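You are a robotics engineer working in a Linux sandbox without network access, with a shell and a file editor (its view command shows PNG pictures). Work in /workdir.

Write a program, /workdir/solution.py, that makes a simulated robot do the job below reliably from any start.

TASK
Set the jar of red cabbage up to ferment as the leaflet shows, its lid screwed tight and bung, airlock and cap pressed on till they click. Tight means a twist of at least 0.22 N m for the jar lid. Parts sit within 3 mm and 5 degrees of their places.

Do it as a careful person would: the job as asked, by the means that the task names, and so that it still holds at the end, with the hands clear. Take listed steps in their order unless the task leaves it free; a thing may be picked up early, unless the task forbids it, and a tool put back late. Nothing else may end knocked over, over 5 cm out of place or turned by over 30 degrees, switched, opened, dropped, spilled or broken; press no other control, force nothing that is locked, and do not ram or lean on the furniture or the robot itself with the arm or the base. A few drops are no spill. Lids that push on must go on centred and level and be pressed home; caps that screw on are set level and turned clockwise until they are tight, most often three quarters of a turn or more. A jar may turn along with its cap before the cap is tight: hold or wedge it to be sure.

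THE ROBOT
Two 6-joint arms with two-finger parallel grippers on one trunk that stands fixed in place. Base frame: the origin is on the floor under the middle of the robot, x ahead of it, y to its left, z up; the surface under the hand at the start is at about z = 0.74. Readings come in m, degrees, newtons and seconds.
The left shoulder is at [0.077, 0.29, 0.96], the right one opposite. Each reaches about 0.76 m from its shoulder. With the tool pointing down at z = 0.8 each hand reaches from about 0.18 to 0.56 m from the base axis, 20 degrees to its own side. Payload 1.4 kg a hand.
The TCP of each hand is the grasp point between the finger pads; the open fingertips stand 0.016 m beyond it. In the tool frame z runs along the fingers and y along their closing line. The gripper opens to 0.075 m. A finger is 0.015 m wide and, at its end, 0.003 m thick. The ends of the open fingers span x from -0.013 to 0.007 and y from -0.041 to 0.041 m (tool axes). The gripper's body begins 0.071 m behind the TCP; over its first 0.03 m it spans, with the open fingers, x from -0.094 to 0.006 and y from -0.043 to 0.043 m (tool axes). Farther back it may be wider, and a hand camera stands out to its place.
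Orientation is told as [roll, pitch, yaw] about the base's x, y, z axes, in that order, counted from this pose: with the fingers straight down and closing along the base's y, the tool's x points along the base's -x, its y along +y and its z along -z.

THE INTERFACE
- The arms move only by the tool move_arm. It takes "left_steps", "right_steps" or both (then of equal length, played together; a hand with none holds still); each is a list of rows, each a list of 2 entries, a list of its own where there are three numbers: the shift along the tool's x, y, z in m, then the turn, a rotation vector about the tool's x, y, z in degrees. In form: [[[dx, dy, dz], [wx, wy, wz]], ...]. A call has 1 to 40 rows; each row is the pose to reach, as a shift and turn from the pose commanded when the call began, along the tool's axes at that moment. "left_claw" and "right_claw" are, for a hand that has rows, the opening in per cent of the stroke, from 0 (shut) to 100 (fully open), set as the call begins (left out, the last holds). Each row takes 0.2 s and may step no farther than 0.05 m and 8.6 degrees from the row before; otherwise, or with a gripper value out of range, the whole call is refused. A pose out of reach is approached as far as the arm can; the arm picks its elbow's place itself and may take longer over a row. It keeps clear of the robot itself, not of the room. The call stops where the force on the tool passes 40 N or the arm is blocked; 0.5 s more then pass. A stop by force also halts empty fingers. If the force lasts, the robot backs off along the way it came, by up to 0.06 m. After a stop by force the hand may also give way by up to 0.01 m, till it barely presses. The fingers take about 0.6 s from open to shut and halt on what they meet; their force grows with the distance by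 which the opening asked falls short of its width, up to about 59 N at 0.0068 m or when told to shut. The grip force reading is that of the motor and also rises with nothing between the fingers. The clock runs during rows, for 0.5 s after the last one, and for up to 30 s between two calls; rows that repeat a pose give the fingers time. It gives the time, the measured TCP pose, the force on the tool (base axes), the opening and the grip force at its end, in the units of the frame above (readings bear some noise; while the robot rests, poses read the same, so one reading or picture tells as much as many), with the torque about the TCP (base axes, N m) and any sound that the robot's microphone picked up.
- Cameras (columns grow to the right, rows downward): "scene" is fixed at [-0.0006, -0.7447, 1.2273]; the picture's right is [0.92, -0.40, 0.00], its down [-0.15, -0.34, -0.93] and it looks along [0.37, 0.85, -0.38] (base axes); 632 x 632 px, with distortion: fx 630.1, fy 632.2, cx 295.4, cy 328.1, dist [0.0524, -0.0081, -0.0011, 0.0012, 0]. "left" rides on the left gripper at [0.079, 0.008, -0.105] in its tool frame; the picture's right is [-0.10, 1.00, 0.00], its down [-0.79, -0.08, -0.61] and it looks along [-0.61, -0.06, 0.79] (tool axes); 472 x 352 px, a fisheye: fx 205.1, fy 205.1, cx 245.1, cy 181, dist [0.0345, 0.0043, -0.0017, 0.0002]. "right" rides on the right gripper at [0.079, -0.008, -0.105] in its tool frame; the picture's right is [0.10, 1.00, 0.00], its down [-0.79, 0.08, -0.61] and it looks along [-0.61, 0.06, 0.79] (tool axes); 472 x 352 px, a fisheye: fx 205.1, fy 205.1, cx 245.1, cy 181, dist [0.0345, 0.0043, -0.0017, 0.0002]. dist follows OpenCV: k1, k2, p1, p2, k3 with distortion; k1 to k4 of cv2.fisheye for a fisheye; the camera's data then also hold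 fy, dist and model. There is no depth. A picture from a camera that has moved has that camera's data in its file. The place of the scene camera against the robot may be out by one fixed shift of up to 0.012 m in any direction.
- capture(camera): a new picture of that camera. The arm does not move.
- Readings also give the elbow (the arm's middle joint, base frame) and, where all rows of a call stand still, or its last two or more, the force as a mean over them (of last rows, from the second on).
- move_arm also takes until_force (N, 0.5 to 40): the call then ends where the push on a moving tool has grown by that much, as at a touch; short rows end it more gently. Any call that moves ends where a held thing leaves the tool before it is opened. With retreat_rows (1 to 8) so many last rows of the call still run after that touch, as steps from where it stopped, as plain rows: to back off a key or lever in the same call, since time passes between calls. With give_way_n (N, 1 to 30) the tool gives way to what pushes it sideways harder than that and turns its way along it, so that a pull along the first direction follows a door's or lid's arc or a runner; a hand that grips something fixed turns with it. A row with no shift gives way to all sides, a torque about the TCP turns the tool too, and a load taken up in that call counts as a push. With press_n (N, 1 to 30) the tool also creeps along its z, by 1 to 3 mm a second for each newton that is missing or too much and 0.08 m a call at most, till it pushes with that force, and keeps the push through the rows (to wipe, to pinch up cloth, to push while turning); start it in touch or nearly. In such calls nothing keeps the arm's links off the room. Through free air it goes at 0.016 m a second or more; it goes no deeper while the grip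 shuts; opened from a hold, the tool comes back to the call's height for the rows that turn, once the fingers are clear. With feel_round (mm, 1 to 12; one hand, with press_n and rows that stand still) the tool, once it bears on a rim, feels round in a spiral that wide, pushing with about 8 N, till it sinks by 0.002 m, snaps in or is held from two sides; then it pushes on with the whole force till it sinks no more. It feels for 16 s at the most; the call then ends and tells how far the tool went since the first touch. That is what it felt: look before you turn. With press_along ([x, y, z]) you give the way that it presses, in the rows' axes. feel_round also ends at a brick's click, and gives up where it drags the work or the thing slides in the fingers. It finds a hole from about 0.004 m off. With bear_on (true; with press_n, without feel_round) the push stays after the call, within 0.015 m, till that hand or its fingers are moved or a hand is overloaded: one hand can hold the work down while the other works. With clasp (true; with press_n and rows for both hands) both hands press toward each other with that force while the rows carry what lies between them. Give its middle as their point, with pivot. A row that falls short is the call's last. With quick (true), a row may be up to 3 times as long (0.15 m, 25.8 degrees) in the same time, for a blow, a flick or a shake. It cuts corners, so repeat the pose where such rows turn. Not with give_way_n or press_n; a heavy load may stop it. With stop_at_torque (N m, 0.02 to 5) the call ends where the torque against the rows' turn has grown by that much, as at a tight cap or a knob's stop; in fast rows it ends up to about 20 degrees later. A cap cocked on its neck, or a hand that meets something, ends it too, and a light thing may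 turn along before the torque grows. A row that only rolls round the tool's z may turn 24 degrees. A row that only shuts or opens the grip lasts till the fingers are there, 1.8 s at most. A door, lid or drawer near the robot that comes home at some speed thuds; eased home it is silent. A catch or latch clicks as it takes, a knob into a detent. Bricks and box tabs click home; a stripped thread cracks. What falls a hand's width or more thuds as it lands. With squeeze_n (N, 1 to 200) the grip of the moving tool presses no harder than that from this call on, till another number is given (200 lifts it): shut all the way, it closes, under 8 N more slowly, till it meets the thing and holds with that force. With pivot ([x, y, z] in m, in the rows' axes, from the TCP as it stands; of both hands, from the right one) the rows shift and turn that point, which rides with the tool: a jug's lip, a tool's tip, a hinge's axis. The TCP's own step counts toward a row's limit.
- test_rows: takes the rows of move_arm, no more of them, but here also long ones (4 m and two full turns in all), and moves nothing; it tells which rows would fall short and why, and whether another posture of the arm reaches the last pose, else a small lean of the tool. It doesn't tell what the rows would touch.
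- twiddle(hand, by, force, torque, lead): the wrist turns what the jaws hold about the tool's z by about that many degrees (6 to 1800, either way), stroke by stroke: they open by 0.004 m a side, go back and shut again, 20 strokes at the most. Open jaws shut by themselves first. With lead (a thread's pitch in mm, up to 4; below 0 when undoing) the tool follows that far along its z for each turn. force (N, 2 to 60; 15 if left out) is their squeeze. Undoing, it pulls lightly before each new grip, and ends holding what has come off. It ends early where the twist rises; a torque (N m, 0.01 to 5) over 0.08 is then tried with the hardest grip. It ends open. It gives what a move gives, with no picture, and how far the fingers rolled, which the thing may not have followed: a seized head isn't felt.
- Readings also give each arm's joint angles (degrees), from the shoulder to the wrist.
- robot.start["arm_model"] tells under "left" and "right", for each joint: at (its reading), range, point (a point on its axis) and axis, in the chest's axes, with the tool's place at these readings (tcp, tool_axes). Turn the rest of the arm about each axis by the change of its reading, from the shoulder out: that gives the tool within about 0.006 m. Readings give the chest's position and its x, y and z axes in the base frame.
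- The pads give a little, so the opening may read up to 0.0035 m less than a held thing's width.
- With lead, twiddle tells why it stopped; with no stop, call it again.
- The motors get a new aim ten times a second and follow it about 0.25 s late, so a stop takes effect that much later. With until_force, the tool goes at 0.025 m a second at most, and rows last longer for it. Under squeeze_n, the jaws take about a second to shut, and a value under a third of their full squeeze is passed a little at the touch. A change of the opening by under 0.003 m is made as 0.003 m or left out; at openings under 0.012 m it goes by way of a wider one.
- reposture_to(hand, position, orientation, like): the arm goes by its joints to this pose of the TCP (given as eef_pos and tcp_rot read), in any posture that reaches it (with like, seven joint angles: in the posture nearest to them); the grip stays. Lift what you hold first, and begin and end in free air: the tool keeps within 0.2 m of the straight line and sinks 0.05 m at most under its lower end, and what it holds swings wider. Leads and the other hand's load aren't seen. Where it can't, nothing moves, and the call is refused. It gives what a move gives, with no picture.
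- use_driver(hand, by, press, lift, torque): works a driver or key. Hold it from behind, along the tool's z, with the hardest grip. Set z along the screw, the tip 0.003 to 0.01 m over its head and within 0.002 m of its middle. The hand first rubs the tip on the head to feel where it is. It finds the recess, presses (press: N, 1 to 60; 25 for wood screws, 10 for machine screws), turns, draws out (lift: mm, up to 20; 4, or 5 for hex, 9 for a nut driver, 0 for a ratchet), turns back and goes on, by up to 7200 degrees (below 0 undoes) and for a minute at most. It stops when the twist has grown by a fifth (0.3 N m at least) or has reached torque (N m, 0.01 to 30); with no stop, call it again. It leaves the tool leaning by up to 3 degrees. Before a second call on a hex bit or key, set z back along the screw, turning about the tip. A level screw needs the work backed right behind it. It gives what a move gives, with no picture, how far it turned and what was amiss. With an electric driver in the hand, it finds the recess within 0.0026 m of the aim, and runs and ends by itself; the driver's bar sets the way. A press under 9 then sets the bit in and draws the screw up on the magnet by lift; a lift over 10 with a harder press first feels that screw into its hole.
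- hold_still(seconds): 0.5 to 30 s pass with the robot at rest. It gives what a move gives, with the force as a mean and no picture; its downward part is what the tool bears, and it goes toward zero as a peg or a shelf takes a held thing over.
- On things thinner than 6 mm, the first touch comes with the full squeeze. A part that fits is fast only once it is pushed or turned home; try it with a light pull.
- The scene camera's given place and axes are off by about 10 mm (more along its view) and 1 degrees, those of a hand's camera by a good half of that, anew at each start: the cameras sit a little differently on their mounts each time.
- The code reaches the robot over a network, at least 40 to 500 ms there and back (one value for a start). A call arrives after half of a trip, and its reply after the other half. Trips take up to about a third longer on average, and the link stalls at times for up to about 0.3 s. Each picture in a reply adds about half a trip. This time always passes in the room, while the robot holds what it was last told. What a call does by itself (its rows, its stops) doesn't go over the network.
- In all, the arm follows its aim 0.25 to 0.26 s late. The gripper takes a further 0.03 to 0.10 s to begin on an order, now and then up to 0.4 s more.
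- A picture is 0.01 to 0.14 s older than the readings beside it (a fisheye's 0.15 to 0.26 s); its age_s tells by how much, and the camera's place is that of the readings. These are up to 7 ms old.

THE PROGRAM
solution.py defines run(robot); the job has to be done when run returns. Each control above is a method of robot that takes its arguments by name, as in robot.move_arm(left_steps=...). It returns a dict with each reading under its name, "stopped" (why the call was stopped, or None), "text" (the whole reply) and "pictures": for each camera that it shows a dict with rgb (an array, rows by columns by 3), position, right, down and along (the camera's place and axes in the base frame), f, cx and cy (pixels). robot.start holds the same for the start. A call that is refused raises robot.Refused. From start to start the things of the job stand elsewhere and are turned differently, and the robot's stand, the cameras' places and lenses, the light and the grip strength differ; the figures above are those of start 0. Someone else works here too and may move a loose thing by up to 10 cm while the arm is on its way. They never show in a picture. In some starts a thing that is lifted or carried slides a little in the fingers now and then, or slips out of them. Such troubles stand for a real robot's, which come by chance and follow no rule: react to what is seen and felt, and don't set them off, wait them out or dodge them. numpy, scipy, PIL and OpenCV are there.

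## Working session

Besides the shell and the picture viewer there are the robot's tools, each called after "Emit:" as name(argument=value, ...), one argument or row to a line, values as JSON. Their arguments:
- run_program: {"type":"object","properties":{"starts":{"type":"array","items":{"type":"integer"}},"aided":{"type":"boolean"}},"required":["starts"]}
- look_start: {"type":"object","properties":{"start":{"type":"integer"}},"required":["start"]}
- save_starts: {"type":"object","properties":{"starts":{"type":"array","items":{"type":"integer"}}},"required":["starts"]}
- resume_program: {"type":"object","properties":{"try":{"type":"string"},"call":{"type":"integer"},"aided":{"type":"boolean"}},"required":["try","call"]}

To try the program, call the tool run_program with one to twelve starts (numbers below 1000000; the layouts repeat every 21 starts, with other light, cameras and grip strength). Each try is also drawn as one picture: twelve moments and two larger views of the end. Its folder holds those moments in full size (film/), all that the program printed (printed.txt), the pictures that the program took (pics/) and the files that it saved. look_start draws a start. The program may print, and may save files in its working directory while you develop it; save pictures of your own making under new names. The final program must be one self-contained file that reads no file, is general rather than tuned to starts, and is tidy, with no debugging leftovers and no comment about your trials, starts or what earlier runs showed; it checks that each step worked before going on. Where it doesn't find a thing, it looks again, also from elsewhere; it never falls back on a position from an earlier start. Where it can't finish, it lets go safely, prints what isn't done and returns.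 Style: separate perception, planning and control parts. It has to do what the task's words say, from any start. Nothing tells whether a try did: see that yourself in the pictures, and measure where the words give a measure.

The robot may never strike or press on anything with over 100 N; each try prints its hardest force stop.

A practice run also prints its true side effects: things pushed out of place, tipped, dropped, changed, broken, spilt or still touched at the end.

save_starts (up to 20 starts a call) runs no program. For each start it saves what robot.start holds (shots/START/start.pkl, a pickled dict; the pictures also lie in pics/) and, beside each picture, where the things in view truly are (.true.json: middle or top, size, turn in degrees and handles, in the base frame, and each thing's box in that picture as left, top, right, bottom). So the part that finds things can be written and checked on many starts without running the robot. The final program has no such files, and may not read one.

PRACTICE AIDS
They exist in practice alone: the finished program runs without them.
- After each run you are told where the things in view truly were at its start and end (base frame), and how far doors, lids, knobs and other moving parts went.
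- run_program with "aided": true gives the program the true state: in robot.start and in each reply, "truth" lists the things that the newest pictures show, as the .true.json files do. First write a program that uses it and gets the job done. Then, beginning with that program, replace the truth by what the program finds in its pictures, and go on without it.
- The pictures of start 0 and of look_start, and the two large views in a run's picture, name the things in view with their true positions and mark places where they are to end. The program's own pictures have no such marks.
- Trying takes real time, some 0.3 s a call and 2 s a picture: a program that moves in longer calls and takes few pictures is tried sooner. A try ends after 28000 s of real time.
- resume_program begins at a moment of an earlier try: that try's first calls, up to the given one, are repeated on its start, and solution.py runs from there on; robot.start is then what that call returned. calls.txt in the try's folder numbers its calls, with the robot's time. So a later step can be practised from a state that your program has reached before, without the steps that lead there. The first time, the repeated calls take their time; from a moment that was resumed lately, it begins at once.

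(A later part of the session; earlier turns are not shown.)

```bash
cd /workdir && cat src/25_world* src/28_survey*
```

```text
# An arm's errors: joint offsets, give under its own weight, shift of its base, nudge of its tool.
ARM_ERROR_MEAN = np.r_[np.zeros(6), np.array([0.04, 0.1, 0.4, 0.8]) * DEG, np.zeros(9)]
ARM_ERROR_SPREAD = np.r_[np.array([0.6, 1, 2, 3, 1, 2.5]) * DEG, np.array([0.06, 0.3, 0.5, 0.7]) * DEG,
                         np.array([15, 2.5, 5]) * MM, [0.7 * MM] * 3, [0.3 * DEG] * 3]
PLAY_SPREAD = np.repeat([0.7 * MM, 0.15 * DEG], 3)
IN_HAND_SPREAD = np.r_[np.array([1, 0.3, 1]) * MM, np.array([0.4, 1.5, 0.4]) * DEG]
DEPTH_SPREAD = 2.5 * MM
SLIDES, SLIDE_TURNS = np.arange(-9, 10) * MM, np.arange(-14, 15, 2) * DEG
EDGE_SLACK = {"cabbage": 0.6, "airlock": 0.4, "sunk float": 0.4, "grid": 0.25, "jar": 0.25}
SHAPE_SLACK, HELD_GIVE = 0.15 * MM, 1.0
FOUND_SHARE = {"cabbage": 0.25, "airlock": 0.3, "sunk float": 0.3}
SCENE_SPREAD = np.repeat([12 * MM, 1 * DEG], 3)


def spread(across, height, tilt_degrees, yaw_degrees=0.01):
    """Standard deviations of a pose, from millimetres and degrees."""
    return np.r_[np.array([across, across, height]) * MM,
                 np.array([tilt_degrees, tilt_degrees, yaw_degrees]) * DEG]


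def spread_on_table(T, across):
    """Standard deviations of the pose T of a thing that rests on the table; lying, it may be turned."""
    return spread(across, 0.3, 0.3, 1.5 * across if is_lying(T) else 0.01)


class Thing:
    """A thing of the job. Its pose is in the base frame, or in the tool of the hand that holds it.

    looks names the outlines by which it is measured in pictures.
    """

    def __init__(self, kind, T):
        self.kind, self.pose, self.holder = kind, T, None
        self.looks = {"jar": ("cabbage", "jar"), "stand": ()}.get(kind, (kind,))


class Moment:
    """Pictures taken while both arms stood still at the joint readings q."""

    def __init__(self, q, views):
        self.q, self.views = q, views
        self.seen, self.counts = {}, {}

    def shares(self, name, cameras=SIDES):
        """For each outline of a thing: its kind, how many of its points were in sight and how many were found."""
        return [(kind, *counts) for (camera, other, kind), counts in self.counts.items()
                if other == name and camera in cameras]

    def shows(self, name, cameras=SIDES):
        return any(found >= max(15, FOUND_SHARE.get(kind, 0.45) * expected)
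                   for kind, expected, found in self.shares(name, cameras))

    def misses(self, name):
        """Whether the pictures should have shown a thing well, and don't."""
        expected, found = np.sum([(0, 0)] + [share[1:] for share in self.shares(name)], 0)
        return expected > 60 and found < 0.1 * expected


class World:
    """Estimates of the things' poses and of the robot's own errors, with one joint covariance."""

    def __init__(self):
        self.errors = {side: ARM_ERROR_MEAN.copy() for side in SIDES}
        self.play = {side: np.zeros(6) for side in SIDES}
        self.mounts, self.things, self.slots = {}, {}, {}
        self.scene_error = np.zeros(6)
        self.covariance = np.zeros((0, 0))
        self.leaflet, self.free_table = None, None
        for side in SIDES:
            self._reset_slot(side, ARM_ERROR_SPREAD)
        self._reset_slot("scene", SCENE_SPREAD)

    def _reset_slot(self, name, deviations):
        if name not in self.slots:
            self.slots[name] = np.arange(len(deviations)) + len(self.covariance)
            self.covariance = np.pad(self.covariance, (0, len(deviations)))
        slot = self.slots[name]
        self.covariance[slot, :] = self.covariance[:, slot] = 0
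        self.covariance[slot, slot] = deviations ** 2

    def put(self, name, T, deviations, holder=None):
        """Forget what was known about a thing's pose and start from T."""
        thing = self.things.setdefault(name, Thing(name.split()[0], T))
        thing.pose, thing.holder = T, holder
        self._reset_slot(name, deviations)

    def loosen(self, name, deviations, height=0.0):
        """Allow for a shift of a thing and a turn about the point of its axis at this height."""
        lever = np.eye(6)
        lever[:3, 3:] = skew(height * self.things[name].pose[:3, 2])
        self.covariance[np.ix_(self.slots[name], self.slots[name])] += lever * deviations ** 2 @ lever.T

    def grip(self, name, side, q, height):
        """A thing is now in a hand, whose pads have centred it and set it square."""
        T = inverse(self.tool(side, q[side])) @ self.things[name].pose
        held_point = carry(T, UP * height) * [1, 0, 1]
        R = swing(T[:3, 2], T[:3, 2] * [1, 0, 1]) @ T[:3, :3]
        self.put(name, pose(R, held_point - height * R[:, 2]), np.full(6, 1e-4), side)
        self.loosen(name, IN_HAND_SPREAD, height)
        slot = self.slots[name][:3]
        self.covariance[np.ix_(slot, slot)] += np.outer(*[DEPTH_SPREAD * self.sight_line(side)] * 2)

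    def let_go(self, name, q, deviations, rest=None):
        """A thing has left the hand; rest is the pose whose height and turn it has settled in."""
        T = self.pose_of(name, q)
        self.put(name, T if rest is None else pose(rest[:3, :3], np.r_[T[:2, 3], rest[2, 3]]), deviations)

    def attach(self, name, base, height, deviations):
        """A thing now stands on the axis of another one, at this height over the table."""
        self.put(name, standing(self.things[base].pose[:2, 3], TABLE_Z + height), deviations)
        own, other = self.slots[name][:2], self.slots[base][:2]
        self.covariance[own, :] += self.covariance[other, :]
        self.covariance[:, own] += self.covariance[:, other]

    def slide(self, names, deviation, shift=0.0):
        """Some things have moved together, by shift give or take a sideways deviation."""
        for name in names:
            self.things[name].pose = shifted(self.things[name].pose, shift)
        for axis in (0, 1):
            slots = [self.slots[name][axis] for name in names]
            self.covariance[np.ix_(slots, slots)] += deviation ** 2

    def set_looks(self, name, *looks):
        self.things[name].looks = looks

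    def held_by(self, side):
        return next((name for name, thing in self.things.items() if thing.holder == side), None)

    def doubt(self, name):
        return np.sqrt(np.diag(self.covariance)[self.slots[name]])

    def joint_errors(self, side, q):
        errors = self.errors[side]
        return errors[:6] + np.r_[0, errors[6:10], 0] * gravity_torques(side, q)

    def tool(self, side, q):
        """True pose of the tool when the joints read q."""
        errors = self.errors[side]
        T = forward(side, q + self.joint_errors(side, q)) @ nudged(np.eye(4), errors[13:])
        return nudged(shifted(T, errors[10:13]), self.play[side])

    def joints_for(self, side, T):
        """Joint readings at which the tool is truly at T."""
        errors = self.errors[side]
        T = shifted(nudged(T, -self.play[side]), -errors[10:13]) @ inverse(nudged(np.eye(4), errors[13:]))
        q = true_q = solve_joints(side, T)
        for _ in range(3):
            q = true_q - self.joint_errors(side, q)
        straight = true_q[..., 2:3] < STRAIGHT_ELBOW - 5 * DEG
        return np.where(straight, true_q, q)

    def pose_of(self, name, q):
        thing = self.things[name]
        return thing.pose if thing.holder is None else self.tool(thing.holder, q[thing.holder]) @ thing.pose

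    def aim_views(self, moment):
        """Give each picture of a moment the pose that the present estimates say it has."""
        for camera, view in moment.views.items():
            if camera == "scene":
                view.pose = nudged(view.given_pose, self.scene_error)
            else:
                view.pose = self.tool(camera, moment.q[camera]) @ self.mounts[camera]

    def absorb(self, moments, measure, reaches, keep=True):
        """Fit the estimates to what measure(moment, camera, poses, reach) finds in the pictures.

        measure returns {name: function of the thing's pose in the camera giving normal equations}.
        The pictures are measured anew for each reach. With keep false the covariance stays as it was.
        """
        size = len(self.covariance)
        prior = np.zeros((size + 12 * len(moments),) * 2)
        scale = np.sqrt(np.diag(self.covariance))
        prior[:size, :size] = np.linalg.inv(self.covariance / np.outer(scale, scale)) / np.outer(scale, scale)
        prior[size:, size:] = np.diag(np.tile(PLAY_SPREAD, 2 * len(moments)) ** -2.0)
        before = (dict(self.errors), self.scene_error, {n: t.pose for n, t in self.things.items()})
        plays = size + np.arange(12 * len(moments)).reshape(-1, 2, 6)
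        x = np.zeros(len(prior))
        for reach in reaches:
            slopes = [{side: self._tool_slopes(side, m.q[side]) for side in SIDES} for m in moments]
            terms = {}
            for _ in range(3):
                H, g = prior.copy(), prior @ x
                for i, moment in enumerate(moments):
                    self.play = dict(zip(SIDES, x[plays[i]]))
                    self.aim_views(moment)
                    tools = {side: self.tool(side, moment.q[side]) for side in SIDES}
                    poses = {name: thing.pose if thing.holder is None else tools[thing.holder] @ thing.pose
                             for name, thing in self.things.items()}
                    for camera, view in moment.views.items():
                        local = {name: inverse(view.pose) @ T for name, T in poses.items()}
                        if (i, camera) not in terms:
                            terms[i, camera] = measure(moment, camera, local, reach)
                        for name, equations in terms[i, camera].items():
                            A = self._pose_slopes(name, poses[name], camera, view, tools, slopes[i], plays[i], len(x))
                            information, pull = equations(local[name])
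                            H += A.T @ information @ A
                            g += A.T @ pull
                x = x - np.linalg.solve(H, g)
                self._apply(before, x)
        for i, moment in enumerate(moments):
            self.play = dict(zip(SIDES, x[plays[i]]))
            self.aim_views(moment)
        if keep:
            scale = np.sqrt(np.diag(H))
            self.covariance = (np.linalg.inv(H / np.outer(scale, scale)) / np.outer(scale, scale))[:size, :size]

    def _apply(self, before, x):
        errors, scene_error, poses = before
        self.errors = {side: errors[side] + x[self.slots[side]] for side in SIDES}
        self.scene_error = scene_error + x[self.slots["scene"]]
        for name, thing in self.things.items():
            thing.pose = nudged(poses[name], x[self.slots[name]])

    def _tool_slopes(self, side, q):
        """How the true tool pose is nudged by each of the arm's errors."""
        tool, joints = forward(side, q + self.errors[side][:6]), jacobian(side, q + self.errors[side][:6])
        give = (joints * gravity_torques(side, q))[:, 1:5]
        return np.c_[joints, give, np.eye(6)[:, :3], np.kron(np.eye(2), tool[:3, :3])]

    def _pose_slopes(self, name, T, camera, view, tools, slopes, plays, size):
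        """How a thing's pose in a camera is nudged by each unknown."""
        def lever(origin):
            return np.block([[np.eye(3), -skew(T[:3, 3] - origin)], [np.zeros((3, 3)), np.eye(3)]])

        A = np.zeros((6, size))
        holder = self.things[name].holder
        A[:, self.slots[name]] = np.kron(np.eye(2), tools[holder][:3, :3] if holder else np.eye(3))
        for side, sign in ((holder, 1), (camera, -1)):
            if side == "scene":
                A[:, self.slots[side]] = -lever(view.pose[:3, 3])
            elif side is not None:
                A[:, self.slots[side]] += sign * lever(tools[side][:3, 3]) @ slopes[side]
                A[:, plays[SIDES.index(side)]] += sign * lever(tools[side][:3, 3])
        return np.kron(np.eye(2), view.pose[:3, :3].T) @ A

    def observe(self, moments, reaches=(12, 6, 3, 2)):
        """Refine everything from the outlines in the pictures; each moment keeps what it showed."""
        def measure(moment, camera, local, reach):
            view, terms = moment.views[camera], {}
            for name, T in local.items():
                thing, sightings = self.things[name], []
                own_reach, give = (min(reach, 3), HELD_GIVE) if thing.holder == camera else (reach, 0.0)
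                for kind in thing.looks:
                    search = EdgeSearch(view, kind, T, own_reach, self._screens(name, kind, local), own_reach <= 3)
                    expected, found = moment.counts[camera, name, kind] = search.counts
                    edges = search.edges()
                    if len(edges.points) >= 10 and (found > 0.2 * expected or thing.holder):
                        sightings.append((kind, edges))
                moment.seen[camera, name] = sightings
                if sightings:
                    terms[name] = outline_equations(view, sightings, own_reach, give)
            return terms

        self.absorb(moments, measure, reaches)

    def follow_slide(self, name, view, height):
        """Find how a held thing has slid and turned about the point of its axis at this height, if at all.

        A slide along the camera's line of sight hardly shows, so that is only allowed for.
        """
        thing = self.things[name]
        back, sight = inverse(self.mounts[thing.holder]), self.sight_line(thing.holder)
        aside, depth, turn = (values.ravel() for values in np.meshgrid(SLIDES, SLIDES[::3], SLIDE_TURNS))
        extents = np.hypot(aside, 0.04 * turn)
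        shifts, turns = np.outer(aside, np.cross(sight, [0, 1, 0])), np.outer(turn, [0, 1, 0])
        slid = 0.0
        for _ in range(3):
            twists = np.c_[shifts + np.cross(height * thing.pose[:3, 2], turns), turns]
            search = EdgeSearch(view, thing.kind, back @ thing.pose, 18, by_contrast=True)
            slopes = edge_slopes(view, search.expected, back @ thing.pose) @ np.kron(np.eye(2), back[:3, :3])
            support = search.support(twists @ slopes.T + np.outer(depth, slopes[:, :3] @ sight))
            best = np.argmax(support - 0.1 * (extents > 0.1 * MM) - 0.012 * np.hypot(extents, depth) / MM)
            if extents[best] < 0.1 * MM:
                break
            thing.pose, slid = nudged(thing.pose, twists[best]), slid + extents[best]
        self.loosen(name, IN_HAND_SPREAD * (0.3 + min(slid / MM, 3)), height)

    def sight_line(self, side):
        """The direction, in the tool, in which a hand's camera sees what the fingers hold."""
        return unit(self.mounts[side][:3, 3] * [-1, 0, -1])

    def has_moved(self, name, moment):
        """Whether a picture bears out some other place of a thing on the table far better than the present one."""
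        view = next(iter(moment.views.values()))
        local = {other: inverse(view.pose) @ self.pose_of(other, moment.q) for other in self.things}

        def support(x, y):
            local[name] = inverse(view.pose) @ shifted(self.things[name].pose, (x, y, 0))
            return sum(EdgeSearch(view, kind, local[name], 5, self._screens(name, kind, local)).counts[1]
                       for kind in self.things[name].looks)

        steps = np.arange(-0.1, 0.101, 0.01)
        return max(support(x, y) for x in steps for y in steps) > 1.6 * support(0, 0) + 10

    def _screens(self, name, kind, local):
        """Shapes and poses of the things that may hide a thing from the camera, and from how far behind it.

        One of the same colour hides its outline from behind as well.
        """
        middle = middle_of(kind, local[name])
        for other, T in local.items():
            other_kind = blob_kind(other)
            if (other == name and kind != "jar") or (kind == "sunk float" and other == "airlock"):
                continue
            centre = middle_of(other_kind, T)
            if angle_between(centre, middle) < 0.08 / length(centre) + 0.08 / length(middle):
                yield SHAPES[other_kind], T, -2 * MM
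                if other != name and COLOURS[self.things[other].kind][0] == COLOURS[kind][0]:
                    yield np.add(SHAPES[self.things[other].kind], np.array([2, -2, 2]) * MM), T, 1.0


def outline_equations(view, sightings, reach, give):
    def equations(T):
        shape_slack = SHAPE_SLACK * view.focal[0] / length(T[:3, 3])
        parts = [edge_information(view, edges, T, reach / 2.5, np.hypot(EDGE_SLACK.get(kind, 0.15), shape_slack), give)
                 for kind, edges in sightings]
        return sum(part[0] for part in parts), sum(part[1] for part in parts)
    return equations




def blob_equations(view, name, pixel, tolerance):
    """Normal equations that draw the middle of a thing to a pixel."""
    kind = blob_kind(name)
    edges = Edges(np.tile(UP * blob_height(kind), (2, 1)), np.tile(pixel, (2, 1)), np.eye(2))
    return lambda T: edge_information(view, edges, T, tolerance)


def blob_kind(name):
    return "cabbage" if name == "jar" else name.split()[0]


PARTS = ("grid", "weight 1", "weight 2", "lid", "bung", "airlock", "float", "cap")
MAP_STEP = 0.01
MAP_X, MAP_Y = np.meshgrid(np.arange(0.0, 1.1, MAP_STEP), np.arange(-0.8, 0.8, MAP_STEP), indexing="ij")
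LEAFLET_WIDTH, LEAFLET_HEIGHT, LEAFLET_LEAN = 0.42, 0.265, 0.53


def best_places(sightings, count, radius):
    """The places on the table that most pictures agree on, from one list of blobs for each picture."""
    places = np.array([blob.place[:2] for blobs in sightings for blob in blobs]).reshape(-1, 2)
    votes = np.array([np.exp(-np.log(blob.size / 0.9) ** 2 / 0.15) for blobs in sightings for blob in blobs])
    found = []
    while len(found) < count and len(places):
        closeness = np.exp(-((places[:, None] - places) ** 2).sum(2) / radius ** 2) * votes
        best = closeness[np.argmax(closeness.sum(1))]
        if best.sum() < 1.2:
            break
        found.append(best @ places / best.sum())
        keep = np.linalg.norm(places - found[-1], axis=1) > min(1.5 * radius, 0.07)
        places, votes = places[keep], votes[keep]
    return found


def build_map(world, moments):
    """Find the things that stand on the table, and calibrate the arms with them."""
    views = [view for moment in moments for view in moment.views.values()]
    names = [name for name in ("jar", "stand") + PARTS if name != "airlock"]
    for radius, tolerances in ((0.05, (25, 10, 4)), (0.02, (6, 3))):
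        for moment in moments:
            world.aim_views(moment)
        blobs = {kind: {view: find_blobs(view, kind) for view in views} for kind in map(blob_kind, names)}
        world.things = {}
        for kind, sightings in blobs.items():
            group = [name for name in names if blob_kind(name) == kind]
            for name, place in zip(group, best_places(sightings.values(), len(group), radius)):
                world.put(name, standing(place), spread(50, 0.2, 0.1))

        def measure(moment, camera, local, tolerance):
            view, terms = moment.views[camera], {}
            for name, T in local.items():
                expected = view.pixels_of(carry(T, UP * blob_height(blob_kind(name))))
                pixels = [blob.pixel for blob in blobs[blob_kind(name)][view]]
                if pixels:
                    pixel = min(pixels, key=lambda p: np.linalg.norm(p - expected))
                    terms[name] = blob_equations(view, name, pixel, tolerance * view.focal[0] / 205)
            return terms

        world.absorb(moments, measure, tolerances, keep=False)
    world.observe(moments)
    world.leaflet = find_leaflet(views)
    world.free_table = table_map(views)


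def find_on_table(world, name, views):
    """The resting pose of a thing that best fits the patches of its colour; None if none does."""
    kind = blob_kind(name)
    taken = [middle_of(thing.kind, thing.pose)[:2] for other, thing in world.things.items()
             if other != name and thing.holder is None and thing.kind in LOOKALIKES.get(kind, ())]
    sightings = {view: [blob for blob in find_blobs(view, kind, 0.45, 1.7)
                        if all(length(blob.place[:2] - place) > 0.035 for place in taken)] for view in views}
    best, found = 0.45, None
    for place in best_places(sightings.values(), 2, 0.02):
        patches = [(view, blob) for view, blobs in sightings.items() for blob in blobs
                   if length(blob.place[:2] - place) < 0.025]
        patches = sorted(patches, key=lambda patch: -patch[1].region.sum())[:5]
        for T, likelihood in resting_poses(kind, place) if patches else ():
            T, score = match_patches(kind, T, patches)
            if score * likelihood > best:
                best, found = score * likelihood, T
    return found


LOOKALIKES = {"airlock": ("weight", "grid"), "weight": ("weight",), "grid": ("airlock",), "lid": ("jar",)}


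def resting_poses(kind, place):
    """The ways in which a thing may rest at a place, each with a weight for how likely it is."""
    if kind != "airlock":
        yield standing(place), 1.0
    if kind in ("bung", "airlock", "lid"):
        yield pose(rot_x(np.pi), np.r_[place, TABLE_Z + height_of(kind)]), 0.93
    if kind in ("bung", "airlock", "float", "cap", "weight"):
        for yaw in np.arange(0, 360 if len(SHAPES[kind]) > 1 else 180, 12) * DEG:
            yield lying(kind, place, yaw), 1.0 if kind == "airlock" else 0.93


def match_patches(kind, T, patches):
    """Slide a pose over the table till its silhouettes lie on the patches; also how well they then agree."""
    shifts, height = [], TABLE_Z + blob_height(kind)
    for view, blob in patches:
        rows, columns = np.nonzero(silhouette(view, kind, T))
        if len(rows):
            shifts.append(blob.place - view.on_plane([columns.mean(), rows.mean()], height))
    T = shifted(T, np.median(shifts, 0))
    shapes = [(silhouette(view, kind, T) & ~view.robot, blob.region) for view, blob in patches]
    return T, np.mean([(shape & region).sum() / (shape | region).sum() for shape, region in shapes])


def map_layer(view, image, z):
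    return view.sample(image, view.project(np.dstack([MAP_X, MAP_Y, np.full(MAP_X.shape, z)])))


def table_map(views):
    """For each cell of the map, whether it is table top."""
    table = sum(map_layer(view, view.table, TABLE_Z) for view in views)
    other = sum(map_layer(view, ~view.table & ~view.robot, TABLE_Z) for view in views)
    return table > 0.5 * other + 0.5


def find_leaflet(views):
    """Pose of the middle of the leaflet's lower edge, with x pointing to its back; None if it isn't seen."""
    papers = [cv2.morphologyEx(view.mask("paper").astype(np.uint8), cv2.MORPH_OPEN, np.ones((3, 3))) > 0
              for view in views]
    layers = {}
    for height in (-0.02, 0.015, 0.07, 0.13, 0.19, 0.245):
        votes = [map_layer(view, paper, TABLE_Z + height) - map_layer(view, view.table, TABLE_Z + height)
                 for view, paper in zip(views, papers)]
        layers[height] = (np.mean(votes, 0) * np.sign(height)).astype(np.float32)
    best = (0.0, None)
    along = np.linspace(-0.5, 0.5, 40) * (LEAFLET_WIDTH - 0.02)
    for yaw in np.arange(-90, 91, 3) * DEG:
        score = 0
        for height, layer in layers.items():
            face = np.c_[np.full(40, height * LEAFLET_LEAN), along] @ rot_z(yaw)[:2, :2].T
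            kernel = np.zeros((61, 61), np.float32)
            np.add.at(kernel, tuple(np.round(face / MAP_STEP).astype(int).T + 30), 1 / 40)
            score = score + cv2.filter2D(layer, -1, kernel, borderType=cv2.BORDER_CONSTANT)
        cell = np.unravel_index(np.argmax(score), score.shape)
        if score[cell] > best[0]:
            best = (score[cell], pose(rot_z(yaw), (MAP_X[cell], MAP_Y[cell], TABLE_Z)))
    return best[1]
```

```bash
cd /workdir && cat src/30_planning*
```

```text
# =============================================================================
# Planning: clearances, grasps and paths
# =============================================================================

# Spheres in the tool (x, y, z, radius) that cover a finger, with y counted from its pad, and the hand.
FINGER_SPHERES = MM * np.array([
    (4, 1.5, 13, 3), (-3, 1.5, 13, 3), (3, 2.5, 3, 4), (-12, 2, 3, 4), (2, 4, -10, 5), (-10, 3, -10, 5),
    (-22, 2, -10, 5), (0, 7, -24, 8), (-15, 5, -24, 8), (-32, 3, -24, 8), (-3, 11, -40, 13),
    (-22, 8, -40, 12), (-42, 5, -38, 11), (-60, 4, -42, 11), (-80, 3, -48, 11), (-4, 13, -54, 16),
    (-30, 10, -54, 15), (-55, 6, -54, 13)])
HAND_SPHERES = MM * np.array(
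    [(x, y, -76, 22) for x in (-10, -44, -78) for y in (-28, 0, 28)]
    + [(-44, 0, z, 38) for z in (-105, -140, -175)]
    + [(88, -8, -117, 25), (88, 8, -117, 25), (55, 0, -125, 15), (20, 0, -125, 15)])
LINK_RADII = MM * np.array([50, 50, 55, 55, 50, 50, 50, 50, 45, 45])

BEAM = (np.array([-0.10, -0.485, 0.83]), np.array([0.16, 0.485, 0.90]))
NECK_RADIUS, JAR_HEIGHT = 0.043, 0.15
TRANSIT_GAP = 0.02

# The point of the tool that is put on a thing's axis.
GRASP_POINT = np.array([0.001, 0.0, 0.008])

# How a thing is gripped: height of the grasp, width there, squeeze (N).
Grip = namedtuple("Grip", "height width squeeze")
GRIPS = {
    "grid": Grip(0.036, 0.011, 25), "weight": Grip(0.0135, 0.054, 30),
    "lid": Grip(0.029, 0.046, 40), "bung": Grip(0.0275, 0.028, 25),
    "airlock": Grip(0.055, 0.034, 25), "float": Grip(0.033, 0.022, 15),
    "cap": Grip(0.0135, 0.042, 20),
}

HEADINGS = np.arange(-180, 180, 10) * DEG
TILTS = np.arange(-140, 141, 5) * DEG
ROLLS = np.array([0, -10, 10, -18, 18, -24, 24, -28, 28, -32, 32]) * DEG


def open_width(kind, T):
    return GRIPS[kind].width + 2 * (0.005 if is_lying(T) else 0.008)


def hand_on(kind, heading, tilt):
    """Pose of the tool, in a thing's own axes, that grips it with this heading and tilt."""
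    R = hand_rotation(heading, tilt)
    return pose(R, UP * GRIPS[kind].height - R @ GRASP_POINT)


def robot_spheres(world, side, q, opening, load=np.zeros((0, 4))):
    """Centres and radii of spheres that cover an arm, its hand and what that holds."""
    finger = FINGER_SPHERES + [0, opening / 2, 0, 0]
    spheres = np.vstack([finger, finger * [1, -1, 1, 1], HAND_SPHERES, load])
    tool = world.tool(side, q)
    hand = spheres[:, :3] @ np.swapaxes(tool[..., :3, :3], -1, -2) + tool[..., None, :3, 3]
    _, points, axes = arm_chain(side, q + world.joint_errors(side, q))
    _, shoulder, elbow, wrist, palm, _ = np.moveaxis(points + world.errors[side][10:13], -2, 0)
    links = ([shoulder + share * (elbow - shoulder) for share in (0.5, 0.75, 1)]
             + [elbow + share * (wrist - elbow) for share in (0.25, 0.5, 0.75, 1)]
             + [(wrist + palm) / 2, palm, palm + 0.062 * axes[..., 4, :]])
    return np.concatenate([hand, np.stack(links, -2)], -2), np.r_[spheres[:, 3], LINK_RADII]


def load_spheres(kind, T):
    """Small spheres on the rims of a thing at pose T."""
    points = np.vstack([rim_points(radius, z, 10)[0] for radius, bottom, top in SHAPES[kind] for z in (bottom, top)])
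    return np.c_[carry(T, points), np.full(len(points), 1 * MM)]


def ring_distance(points, inner, outer, bottom, top):
    radius = np.hypot(points[..., 0], points[..., 1])
    across = np.maximum(inner - radius, radius - outer)
    along = np.maximum(bottom - points[..., 2], points[..., 2] - top)
    return np.hypot(np.maximum(across, 0), np.maximum(along, 0)) + np.minimum(np.maximum(across, along), 0)


def solid_rings(kind):
    if kind == "jar":
        return [(NECK_RADIUS, radius_of("jar"), 0.0, JAR_HEIGHT), (-1, NECK_RADIUS, 0.0, height_of("cabbage"))]
    if kind == "stand":
        return [(-1, 0.042, 0.0, height_of("stand"))]
    return [(-1, radius, bottom, top) for radius, bottom, top in SHAPES[kind]]


class Room:
    """What one arm has to keep clear of. moved gives things other poses; None takes them away."""

    def __init__(self, world, side, opening, q=None, moved=None, laden=True):
        self.world, self.side, self.opening, self.margin = world, side, opening, 0.0
        poses = {name: thing.pose for name, thing in world.things.items() if thing.holder is None}
        poses.update(moved or {})
        self.solids = [(inverse(T), solid_rings(world.things[name].kind))
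                       for name, T in poses.items() if T is not None]
        self.load = np.vstack([np.zeros((0, 4))] + [load_spheres(thing.kind, thing.pose)
                              for thing in world.things.values() if laden and thing.holder == side])
        other = other_side(side)
        self.other_arm = robot_spheres(world, other, PARKED[other] if q is None else q[other], STROKE)

    def solid_gaps(self, points):
        """The distance of each point from the nearest thing that stands on the table."""
        gaps = [np.full(points.shape[:-1], 1.0)]
        for back, rings in self.solids:
            local = carry(back, points)
            gaps += [ring_distance(local, *ring) for ring in rings]
        if self.world.leaflet is not None:
            x, y, z = np.moveaxis(carry(inverse(self.world.leaflet), points), -1, 0)
            gaps.append(np.max([(LEAFLET_LEAN * z - x) / np.hypot(1, LEAFLET_LEAN), x - 0.2,
                                np.abs(y) - LEAFLET_WIDTH / 2, z - LEAFLET_HEIGHT], 0) - 0.012)
        return np.min(gaps, 0)

    def clearance(self, q):
        """The least gap between the arm and the room for each row of joint readings."""
        centres, radii = robot_spheres(self.world, self.side, np.atleast_2d(q), self.opening, self.load)
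        gaps = [centres[..., 2] - TABLE_Z, length(centres - np.clip(centres, *BEAM)), self.solid_gaps(centres)]
        gaps += [ring_distance(centres - base, -1, 0.06, -0.07, 0.03) for base in ARM_BASE.values()]
        gap = (np.min(gaps, 0) - radii).min(-1)
        others, other_radii = self.other_arm
        near = length(centres - others.mean(0)).min(-1) < 0.45
        apart = length(centres[near][:, ::2, None] - others[::2]) - radii[::2, None] - other_radii[::2]
        gap[near] = np.minimum(gap[near], apart.min((1, 2), initial=1) - 0.03)
        return gap - self.margin

    def strain(self, T, lifts=(0.0,)):
        """How awkward each tool pose is, also when raised by each lift; infinite if it can't be had."""
        flat = T.reshape(-1, 4, 4)
        cost = np.zeros(len(flat))
        for lift in lifts:
            rows = np.flatnonzero(np.isfinite(cost))
            q = self.world.joints_for(self.side, shifted(flat[rows], lift * UP))
            slack, gap = joint_room(q), np.zeros(len(rows))
            if (slack > 0).any():
                gap[slack > 0] = self.clearance(q[slack > 0])
            each = (np.exp(-np.maximum(slack, 0) / (5 * DEG)) + np.exp(-np.maximum(gap, 0) / (2 * MM))
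                    + 0.15 * q[:, 4] ** 2 + 0.04 * q[:, 5] ** 2)
            cost[rows] = np.where(gap > 0, np.maximum(cost[rows], each), np.inf)
        return cost.reshape(T.shape[:-2])


def grasp_options(kind, T):
    """Tool poses that grip a thing at T, one row for each of the TILTS.

    A lying thing may also be taken from somewhat aside, with less depth to stay clear of the table.
    """
    if not is_lying(T):
        return T @ hand_on(kind, HEADINGS, TILTS[:, None])
    rolls = np.r_[ROLLS, ROLLS]
    headings = heading_of(T[2, :2]) + rolls + np.repeat([0, np.pi], len(ROLLS))
    return T @ hand_on(kind, headings, TILTS[:, None]) @ pose(p=np.outer(-0.007 * np.abs(rolls), UP))


def pick_lift(kind, T):
    """How far over its grasp the hand stops to look at a thing."""
    return 0.035 + (height_of(kind) - GRIPS[kind].height if is_upright(T) else radius_of(kind))


def pick_strains(world, side, name, T):
    """For each of the TILTS, the easiest way to pick a thing from T or put it there, and its strain."""
    kind = world.things[name].kind
    options = grasp_options(kind, T)
    lift = pick_lift(kind, T)
    room = Room(world, side, open_width(kind, T), moved={name: T}, laden=False)
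    strain = room.strain(options, (0, lift / 3, lift)) + 4 * options[..., 2, 1] ** 2
    best = strain.argmin(1)
    return options[np.arange(len(best)), best], strain.min(1)


def place_strains(world, side, name, seat, lifts):
    """For each of the TILTS, the strain of bringing a thing to its seat with the best heading."""
    kind = world.things[name].kind
    room = Room(world, side, GRIPS[kind].width + 2 * RELEASE_PLAY, moved={name: None}, laden=False)
    return room.strain(grasp_options(kind, seat), lifts).min(1) + 0.25 * np.minimum(np.abs(TILTS), 1.2) ** 2


RELEASE_PLAY, KNOB_OPENING = 0.003, 0.062
Pick = namedtuple("Pick", "side hand relay")


def plan_pick(world, name, seat, lifts, sides=SIDES):
    """How to pick a thing up so that it can go to its seat, if need be by way of a place on the table."""
    here = world.things[name].pose
    picks = {side: pick_strains(world, side, name, here) for side in sides}
    places = {side: place_strains(world, side, name, seat, lifts) for side in SIDES}
    best, plan = np.inf, None
    for side, (hands, strain) in picks.items():
        total = strain + places[side]
        if total.min() < best:
            best, plan = total.min(), Pick(side, hands[total.argmin()], None)
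    if best < RELAY_STRAIN or not any(np.isfinite(strain).any() for _, strain in picks.values()):
        return plan
    for spot in relay_spots(world, name):
        there = {side: pick_strains(world, side, name, spot)[1] for side in SIDES}
        onward = min((there[side] + places[side]).min() for side in SIDES)
        for side, (hands, strain) in picks.items():
            first = strain + there[side] + 0.25 * np.minimum(np.abs(TILTS), 1.2) ** 2
            if 0.3 * first.min() + onward + RELAY_COST < best:
                best, plan = 0.3 * first.min() + onward + RELAY_COST, Pick(side, hands[first.argmin()], spot)
    return plan


RELAY_STRAIN, RELAY_COST = 1.8, 0.6


def footprint(kind):
    return 0.07 if kind == "jar" else 0.05 if kind == "stand" else np.hypot(radius_of(kind), height_of(kind) / 2)


def elbow_room(world, name, places):
    """The gap that a thing would leave to its nearest neighbour at each place."""
    gaps = [length(places - middle_of(thing.kind, thing.pose)[:2]) - footprint(thing.kind)
            for other, thing in world.things.items() if other != name and thing.holder is None]
    return np.min(gaps, 0) - footprint(world.things[name].kind)


def free_places(world, name):
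    """Places on the table's middle, the roomiest first, where a thing can be put down for a while."""
    top = cv2.morphologyEx(world.free_table.astype(np.uint8), cv2.MORPH_CLOSE, np.ones((15, 15), np.uint8))
    cells = np.dstack([MAP_X, MAP_Y])
    room = np.minimum(cv2.distanceTransform(top, cv2.DIST_L2, 5) * MAP_STEP - 0.06, elbow_room(world, name, cells))
    room[(MAP_X < 0.24) | (MAP_X > 0.56) | (np.abs(MAP_Y) > 0.4)] = 0
    places = []
    while len(places) < 10 and room.max() > 0.015:
        places.append(cells[np.unravel_index(room.argmax(), room.shape)])
        room[length(cells - places[-1]) < 0.07] = 0
    return places


def relay_spots(world, name):
    thing = world.things[name]
    for place in free_places(world, name):
        if not is_lying(thing.pose):
            yield pose(thing.pose[:3, :3], np.r_[place, thing.pose[2, 3]])
        else:
            for base in ARM_BASE.values():
                for turn in (-0.7, 0, 0.7):
                    yield lying(thing.kind, place, heading_of(place - base[:2]) + turn)


FINGERTIP = np.array([0.001, 0.0, 0.016])
Drag = namedtuple("Drag", "side hand shift")


def drag_point(kind, T, direction):
    """A point on a thing's upper side, towards the direction in which it is to be pulled."""
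    if not is_upright(T):
        return np.r_[middle_of(kind, T)[:2], 2 * middle_of(kind, T)[2] - TABLE_Z]
    radius, _, top = max(SHAPES[kind])
    return T[:3, 3] + UP * top + (0.75 if kind == "lid" else 0.55) * radius * direction


def drag_headings(T, pull):
    """Directions in which a thing can be dragged: about that of the pull, or lying, along its axis."""
    if is_lying(T):
        return heading_of(T[:3, 2]) + np.array([-15, 0, 15, 165, 180, 195]) * DEG
    return pull + np.arange(-60, 61, 20) * DEG


def plan_drag(world, name):
    """How the shut fingertips can pull a thing over the table to where it is easier to grip."""
    thing = world.things[name]
    middle = middle_of(thing.kind, thing.pose)
    side = min(SIDES, key=lambda side: length(middle - ARM_BASE[side]))
    heading = heading_of(middle - ARM_BASE[side])
    room = Room(world, side, 0.0, moved={name: None})
    turn, tilt, roll = np.meshgrid(np.arange(-15, 16, 15), np.arange(15, 76, 3), np.arange(-115, 116, 10))
    R = (hand_rotation(heading + turn * DEG, tilt * DEG) @ rot_z(roll * DEG)).reshape(-1, 3, 3)
    body = load_spheres(thing.kind, thing.pose)[:, :3]
    best, plan = np.inf, None
    for direction in rot_z(drag_headings(thing.pose, heading + np.pi))[..., 0]:
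        hands = pose(R, drag_point(thing.kind, thing.pose, direction) + 5 * MM * UP - R @ FINGERTIP)
        strain = room.strain(hands, (0, 0.03))
        for shift in np.outer(np.arange(0.015, 0.1, 0.015), direction):
            strain = np.maximum(strain, room.strain(shifted(hands, shift)))
            if room.solid_gaps(body + shift).min() < min(room.solid_gaps(body).min() - 3 * MM, 0.008):
                break
            grip = pick_strains(world, side, name, shifted(thing.pose, shift))[1].min()
            cost = strain.min() + min(grip, 5) + 20 * length(middle + shift - ARM_BASE[side])
            if cost < best:
                best, plan = cost, Drag(side, shifted(hands[strain.argmin()], -5 * MM * UP), shift)
    return plan


def plan_place(room, in_hand, seat, lifts):
    """The easiest tool pose that puts a held thing on its seat, turned any way about its axis."""
    spins = np.arange(-180, 180, 2 if is_lying(seat) else 5) * DEG
    options = seat @ pose(rot_z(spins)) @ inverse(in_hand)
    strain = room.strain(options, lifts) + 3 * np.abs(options[:, 2, 1])
    return options[strain.argmin()] if np.isfinite(strain.min()) else None


def plan_press(world, name):
    """The arm and the tool pose that grip a fitted part as steeply as can be, to press on it hard."""
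    options = [(strain + 3 * tilt ** 2, side, hand) for side in SIDES
               for tilt, hand, strain in zip(TILTS, *pick_strains(world, side, name, world.things[name].pose))]
    cost, side, hand = min(options, key=lambda option: option[0])
    return Pick(side, hand, None) if np.isfinite(cost) else None


Stroke = namedtuple("Stroke", "side tilt first last")


def plan_stroke(world, lid):
    """A long, easy clockwise stroke on the knob of the lid at this pose, from a first to a last heading."""
    best, plan = 0.0, None
    tilts = np.arange(0, 66, 5) * DEG
    for side in SIDES:
        headings = heading_of(outward(side, lid)) + np.arange(-90, 91, 5) * DEG
        room = Room(world, side, KNOB_OPENING, moved={"lid": lid})
        for tilt, row in zip(tilts, room.strain(lid @ hand_on("lid", headings, tilts[:, None]), (0, 0.016))):
            for count in range(4, 26):
                worst = np.lib.stride_tricks.sliding_window_view(row, count + 1).max(1)
                merit = count / (1 + worst.min() + tilt ** 2) ** 2
                if merit > best:
                    best, plan = merit, Stroke(side, tilt, headings[worst.argmin() + count], headings[worst.argmin()])
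    return plan


def plan_view(room, point, across, below):
    """A tool pose from which the hand's camera sees a point from close by, at right angles to across.

    The picture is also to show the jar's near side, down to so far below the point.
    """
    distance, heading, dip, bearing = np.meshgrid((0.17, 0.21, 0.26, 0.32, 0.4), HEADINGS,
                                                  np.array([5, 20, 35]) * DEG, np.array([10, 22, 34]) * DEG)
    sight = hand_rotation(heading, np.pi / 2 - dip)[..., 2]
    R = hand_rotation(heading, np.pi / 2 - dip - bearing)
    options = pose(R, point - distance[..., None] * sight - R @ room.world.mounts[room.side][:3, 3])
    lowest_dip = np.arctan2(distance * np.sin(dip) + below, distance * np.cos(dip) - radius_of("jar"))
    room.margin = 0.03
    cost = (room.strain(options) + 6 * distance + 2 * (dip - 20 * DEG) ** 2 + 2 * np.cos(heading - across) ** 2
            + (lowest_dip - dip - bearing > 6 * DEG))
    return options.reshape(-1, 4, 4)[cost.argmin()] if np.isfinite(cost.min()) else None


def joint_line(start, goal, step):
    count = max(1, int(np.ceil(np.abs(goal - start).max() / step)))
    return start + np.outer(np.arange(1, count + 1) / count, goal - start)


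def plan_path(room, start, goal):
    """Corners of a clear path in joint space, the goal included; None if none is found."""
    ends = np.array([start, goal])
    end_gaps, end_tools = room.clearance(ends), room.world.tool(room.side, ends)

    def is_clear(a, b):
        q = joint_line(a, b, 1.5 * DEG)
        away = length(forward(room.side, q)[:, None, :3, 3] - forward(room.side, ends)[:, :3, 3])
        needed = np.minimum((end_gaps - 2 * MM + 0.15 * away).min(1), TRANSIT_GAP)
        return np.all(room.clearance(q) > needed)

    if is_clear(start, goal):
        return [goal]
    random = np.random.default_rng(0)
    raised = [room.world.joints_for(room.side, shifted(end_tools, UP * lift)) for lift in (0.03, 0.06, 0.12, 0.2)]
    for count, scatter in ((150, 0.15), (400, 0.4)):
        between = start + random.uniform(-0.1, 1.1, (count, 1)) * (goal - start)
        nodes = np.vstack(raised + [between + random.normal(0, scatter, (count, 6))])
        nodes = nodes[joint_room(nodes) > 0]
        nodes = np.vstack([ends, nodes[room.clearance(nodes) > TRANSIT_GAP]])
        costs = length((nodes[:, None] - nodes) * [1.5, 1.5, 1.2, 0.8, 0.6, 0.3]) + 0.1
        checked = set()
        for _ in range(300):
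            previous = dijkstra(costs, indices=1, return_predecessors=True)[1]
            if previous[0] < 0:
                break
            route = [0]
            while route[-1] != 1:
                route.append(previous[route[-1]])
            for a, b in set(zip(route, route[1:])) - checked:
                checked.add((a, b))
                if not is_clear(nodes[a], nodes[b]):
                    costs[a, b] = costs[b, a] = 0
            if all(costs[a, b] for a, b in zip(route, route[1:])):
                return list(nodes[route[1:]])
    return None
```

```bash
cd /workdir && cat src/40_control*; cat dev/build.py dev/full.py; ls dev
```

```text
# =============================================================================
# Control: moving, gripping and looking
# =============================================================================


class Trouble(Exception):
    """Something did not go as planned; the step may be tried anew."""


def read_pose(reply, side):
    R = Rotation.from_euler("xyz", reply[side + "_tcp_rot"], degrees=True).as_matrix()
    return pose(R @ FINGERS_DOWN, reply[side + "_eef_pos"])


def as_row(T):
    return [T[:3, 3].tolist(), (rot_vector(T[:3, :3]) / DEG).tolist()]


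STILL = as_row(np.eye(4))

# How far each joint gives under a torque (rad per N m): in its motor, which is read, and beyond it.
MOTOR_GIVE = np.array([0.1, 0.1, 0.1, 4.0, 4.0, 5.0]) * DEG
LINK_GIVE = np.array([0.04, 0.05, 0.18, 0.4, 0.8, 0.5]) * DEG

# The arm counts as blocked once its command leads it by 0.1 m. A push that leans a little outward
# bends the wrist less, so that more force is to be had within that lead.
LONGEST_LEAD = 0.093
PRESS_LEAN = 0.12


class Rig:
    """The robot's arms and cameras. The tool poses that it takes and gives are true ones, as estimated."""

    def __init__(self, robot, world):
        self.robot, self.world = robot, world
        self.opening = dict.fromkeys(SIDES, STROKE)
        self.white, self.sounds = {}, ""
        self._note(robot.start)
        self.aim = dict(self.read)
        self.given_mounts = {side: inverse(self.read[side]) @ View(robot.start["pictures"][side]).given_pose
                             for side in SIDES}

    def _note(self, reply):
        self.reply = reply
        self.sounds += str(reply.get("heard") or "")
        self.read = {side: read_pose(reply, side) for side in SIDES}
        self.q = {side: solve_joints(side, self.read[side]) for side in SIDES}

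    def tool(self, side):
        return self.world.tool(side, self.q[side])

    def pose_of(self, name):
        return self.world.pose_of(name, self.q)

    def width(self, side):
        return self.reply[side + "_grip_width"]

    def force(self, side):
        return np.array(self.reply.get(side + "_mean force", self.reply[side + "_force"]))

    def room(self, side, **options):
        return Room(self.world, side, max(self.opening[side], self.width(side)), self.q, **options)

    def moment_of(self, pictures):
        views = {}
        for camera, picture in pictures.items():
            view = views[camera] = View(picture)
            if camera in SIDES:
                self.read[camera] = view.given_pose @ inverse(self.given_mounts[camera])
                self.q[camera] = solve_joints(camera, self.read[camera])
            white = view.table_colour()
            if white is not None:
                self.white[camera] = white
            view.balance(self.white.get(camera, np.array([200.0, 190.0, 165.0])))
        return Moment(dict(self.q), views)

    def capture(self, *cameras):
        return self.moment_of({camera: self.robot.capture(camera=camera)["pictures"][camera] for camera in cameras})

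    def command(self, side, rows, opening=None, **options):
        """One call of move_arm."""
        if opening is not None:
            self.opening[side] = opening
            options[side + "_claw"] = float(np.clip(100 * opening / STROKE, 0, 100))
        try:
            self._note(self.robot.move_arm(**{side + "_steps": rows}, **options))
        except self.robot.Refused as refusal:
            raise Trouble(f"a move of the {side} arm was refused: {refusal}") from refusal
        if self.reply["stopped"]:
            self.aim[side] = self.read[side]
            raise Trouble(f"the {side} arm was stopped: {self.reply['stopped']}")

    def lead(self, side, path, rest=2, opening=None):
        """Command rows of joint readings and rest at the last one, even if a load holds the arm back."""
        tools = forward(side, np.array(list(path) + [path[-1]] * rest))
        for chunk in np.array_split(tools, -(-len(tools) // 40)):
            self.command(side, [as_row(T) for T in inverse(self.aim[side]) @ chunk], opening)
            self.aim[side], opening = chunk[-1], None

    def way_to(self, side, goal):
        return list(joint_line(solve_joints(side, self.aim[side]), goal, 3 * DEG))

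    def relax(self, side):
        """Stop pushing on anything."""
        self.lead(side, self.way_to(side, self.q[side]))

    def follow(self, side, path, **options):
        """Run through rows of joint readings in free air. Later moves make up for how the arm trails."""
        self.lead(side, path, **options)
        lag = twist_between(self.aim[side], self.read[side])
        self.aim[side] = nudged(self.aim[side], lag / 2 if length(lag[:3]) < 8 * MM else lag)
        if length(lag[:3]) > 0.03:
            raise Trouble(f"the {side} arm didn't get where it should")

    def line(self, side, goal, step=0.012, **options):
        """Move the tool straight to a pose."""
        start = self.tool(side)
        twist = twist_between(start, goal)
        count = int(max(length(twist[:3]) / step, length(twist[3:]) / (3 * DEG))) + 1
        poses = np.array([nudged(start, twist * (i + 1) / count) for i in range(count)])
        self.follow(side, self.world.joints_for(side, poses), **options)

    def settle(self, side, goal, tolerance=0.6 * MM, point=GRASP_POINT):
        """Move to a pose close by, and again while friction leaves a point of the tool off sideways."""
        for _ in range(5):
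            self.line(side, goal)
            if length((carry(self.tool(side), point) - carry(goal, point))[:2]) < tolerance:
                break

    def travel(self, side, goal, opening=None):
        """Go to joint readings by a way that is clear of the room."""
        room = self.room(side)
        room.opening = max(room.opening, opening or 0)
        corners = plan_path(room, self.q[side], goal)
        if corners is None:
            raise Trouble(f"no clear way for the {side} arm")
        path = [self.q[side]]
        for corner in corners:
            tools = forward(side, joint_line(path[-1], corner, 1 * DEG))
            steps = np.array([twist_between(a, b) for a, b in zip(tools, tools[1:])] + [np.zeros(6)])
            fastest = max(length(steps[:, :3]).max() / 0.035, length(steps[:, 3:]).max() / (7 * DEG), 1 / 6)
            path += list(joint_line(path[-1], corner, 1 * DEG / fastest)) + [corner]
        self.follow(side, path[1:], opening=opening)

    def go(self, side, T, opening=None):
        self.travel(side, self.world.joints_for(side, T), opening)

    def park(self, side):
        if np.abs(self.q[side] - PARKED[side]).max() > 2 * DEG:
            self.travel(side, PARKED[side])

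    def loaded_joints(self, side, T, point, force):
        """Joints to command so that a point of the tool at T exerts a force."""
        q = self.world.joints_for(side, T)
        return q + (MOTOR_GIVE + LINK_GIVE) * load_torques(side, q, point, force)

    def press(self, side, point, most, travel):
        """Push a point of the tool down, ever harder, till something snaps home.

        The soft joints are led ahead by what they will give. Ends unloaded; returns the force reached.
        """
        start, idle = self.tool(side), self.force(side)
        way = PRESS_LEAN * outward(side, start) - UP
        torques = load_torques(side, self.q[side], point, way)
        give = load_torques(side, self.q[side], point, -UP) @ ((MOTOR_GIVE + LINK_GIVE) * torques)
        sunk, force, felt, trim = 0.0, 0.0, np.zeros(3), np.zeros(3)
        while not self.snapped() and felt[2] < most and force < most + 8 and sunk < travel:
            force += min(2.5, (3 * MM if force < 2 else 6 * MM) / max(give, 1e-4))
            goal = self.loaded_joints(side, shifted(start, -sunk * UP), point, force * way + trim)
            if length((forward(side, goal) - self.read[side])[:3, 3]) > LONGEST_LEAD:
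                break
            self.lead(side, self.way_to(side, goal))
            felt = self.force(side) - idle
            bent = LINK_GIVE * torques * np.clip(felt[2], 0, force)
            depth = (carry(start, point) - carry(self.world.tool(side, self.q[side] - bent), point))[2]
            force, sunk = max(force - (depth - sunk) / max(give, 5e-4), 0), depth
            aside = felt + felt[2] * way
            if felt[2] > 3 and length(aside) > 1:
                trim = np.clip(trim + 0.4 * (aside - unit(aside)), -6, 6)
        self.lead(side, self.way_to(side, self.world.joints_for(side, shifted(start, -sunk * UP))))
        return felt[2]

    def snapped(self):
        return "snap" in self.sounds or "click" in self.sounds

    def shut(self, side, squeeze):
        self.command(side, [STILL] * 3, 0.0, squeeze_n=squeeze)
        return self.width(side)

    def open(self, side, opening):
        self.command(side, [STILL] * 2, opening)


import glob,sys
def source(): return ''.join(open(f).read() for f in sorted(glob.glob('/workdir/src/*.py'))).rstrip()+'\n'
if __name__=='__main__':
    s=source()
    open('/workdir/dev/sol.py','w').write(s)
    if len(sys.argv)>1 and sys.argv[1]=='final': open('/workdir/solution.py','w').write(s)
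    elif len(sys.argv)>1: open('/workdir/solution.py','w').write(s+'\n\n'+open('/workdir/dev/harness.py').read()+''.join(open(f).read() for f in sys.argv[2:]))
def steps(job):
    job.survey();job.spy.say('lost',job.lost);checkpoint(job,'survey')
    for name in PARTS:
        job.spy.say('=====',name)
        job.complete(name);job.spy.say('=====',compare(job,name));checkpoint(job,name.replace(' ',''))
    job.finish()
def run(robot): guarded(fresh(robot),steps)
__pycache__
build.py
cal1.py
cal2.py
cal3.py
cal4.py
cal_run.py
cam.py
e1.py
e2.py
e3.py
e4.py
e5.py
e6.py
e7.py
e8.py
edgevar.py
feat.py
fing.pkl
fing.py
fric.py
full.py
harness.py
kin.py
kin0.py
lay.py
lead.py
leaf.py
mont.py
ov.py
relook.py
replay.py
res.py
rz.py
shape.py
slides.py
sol.py
stiff.py
stiff2.py
t_plan.py
t_survey.py
tr.py
v1.py
vis.py
zoom.py
```

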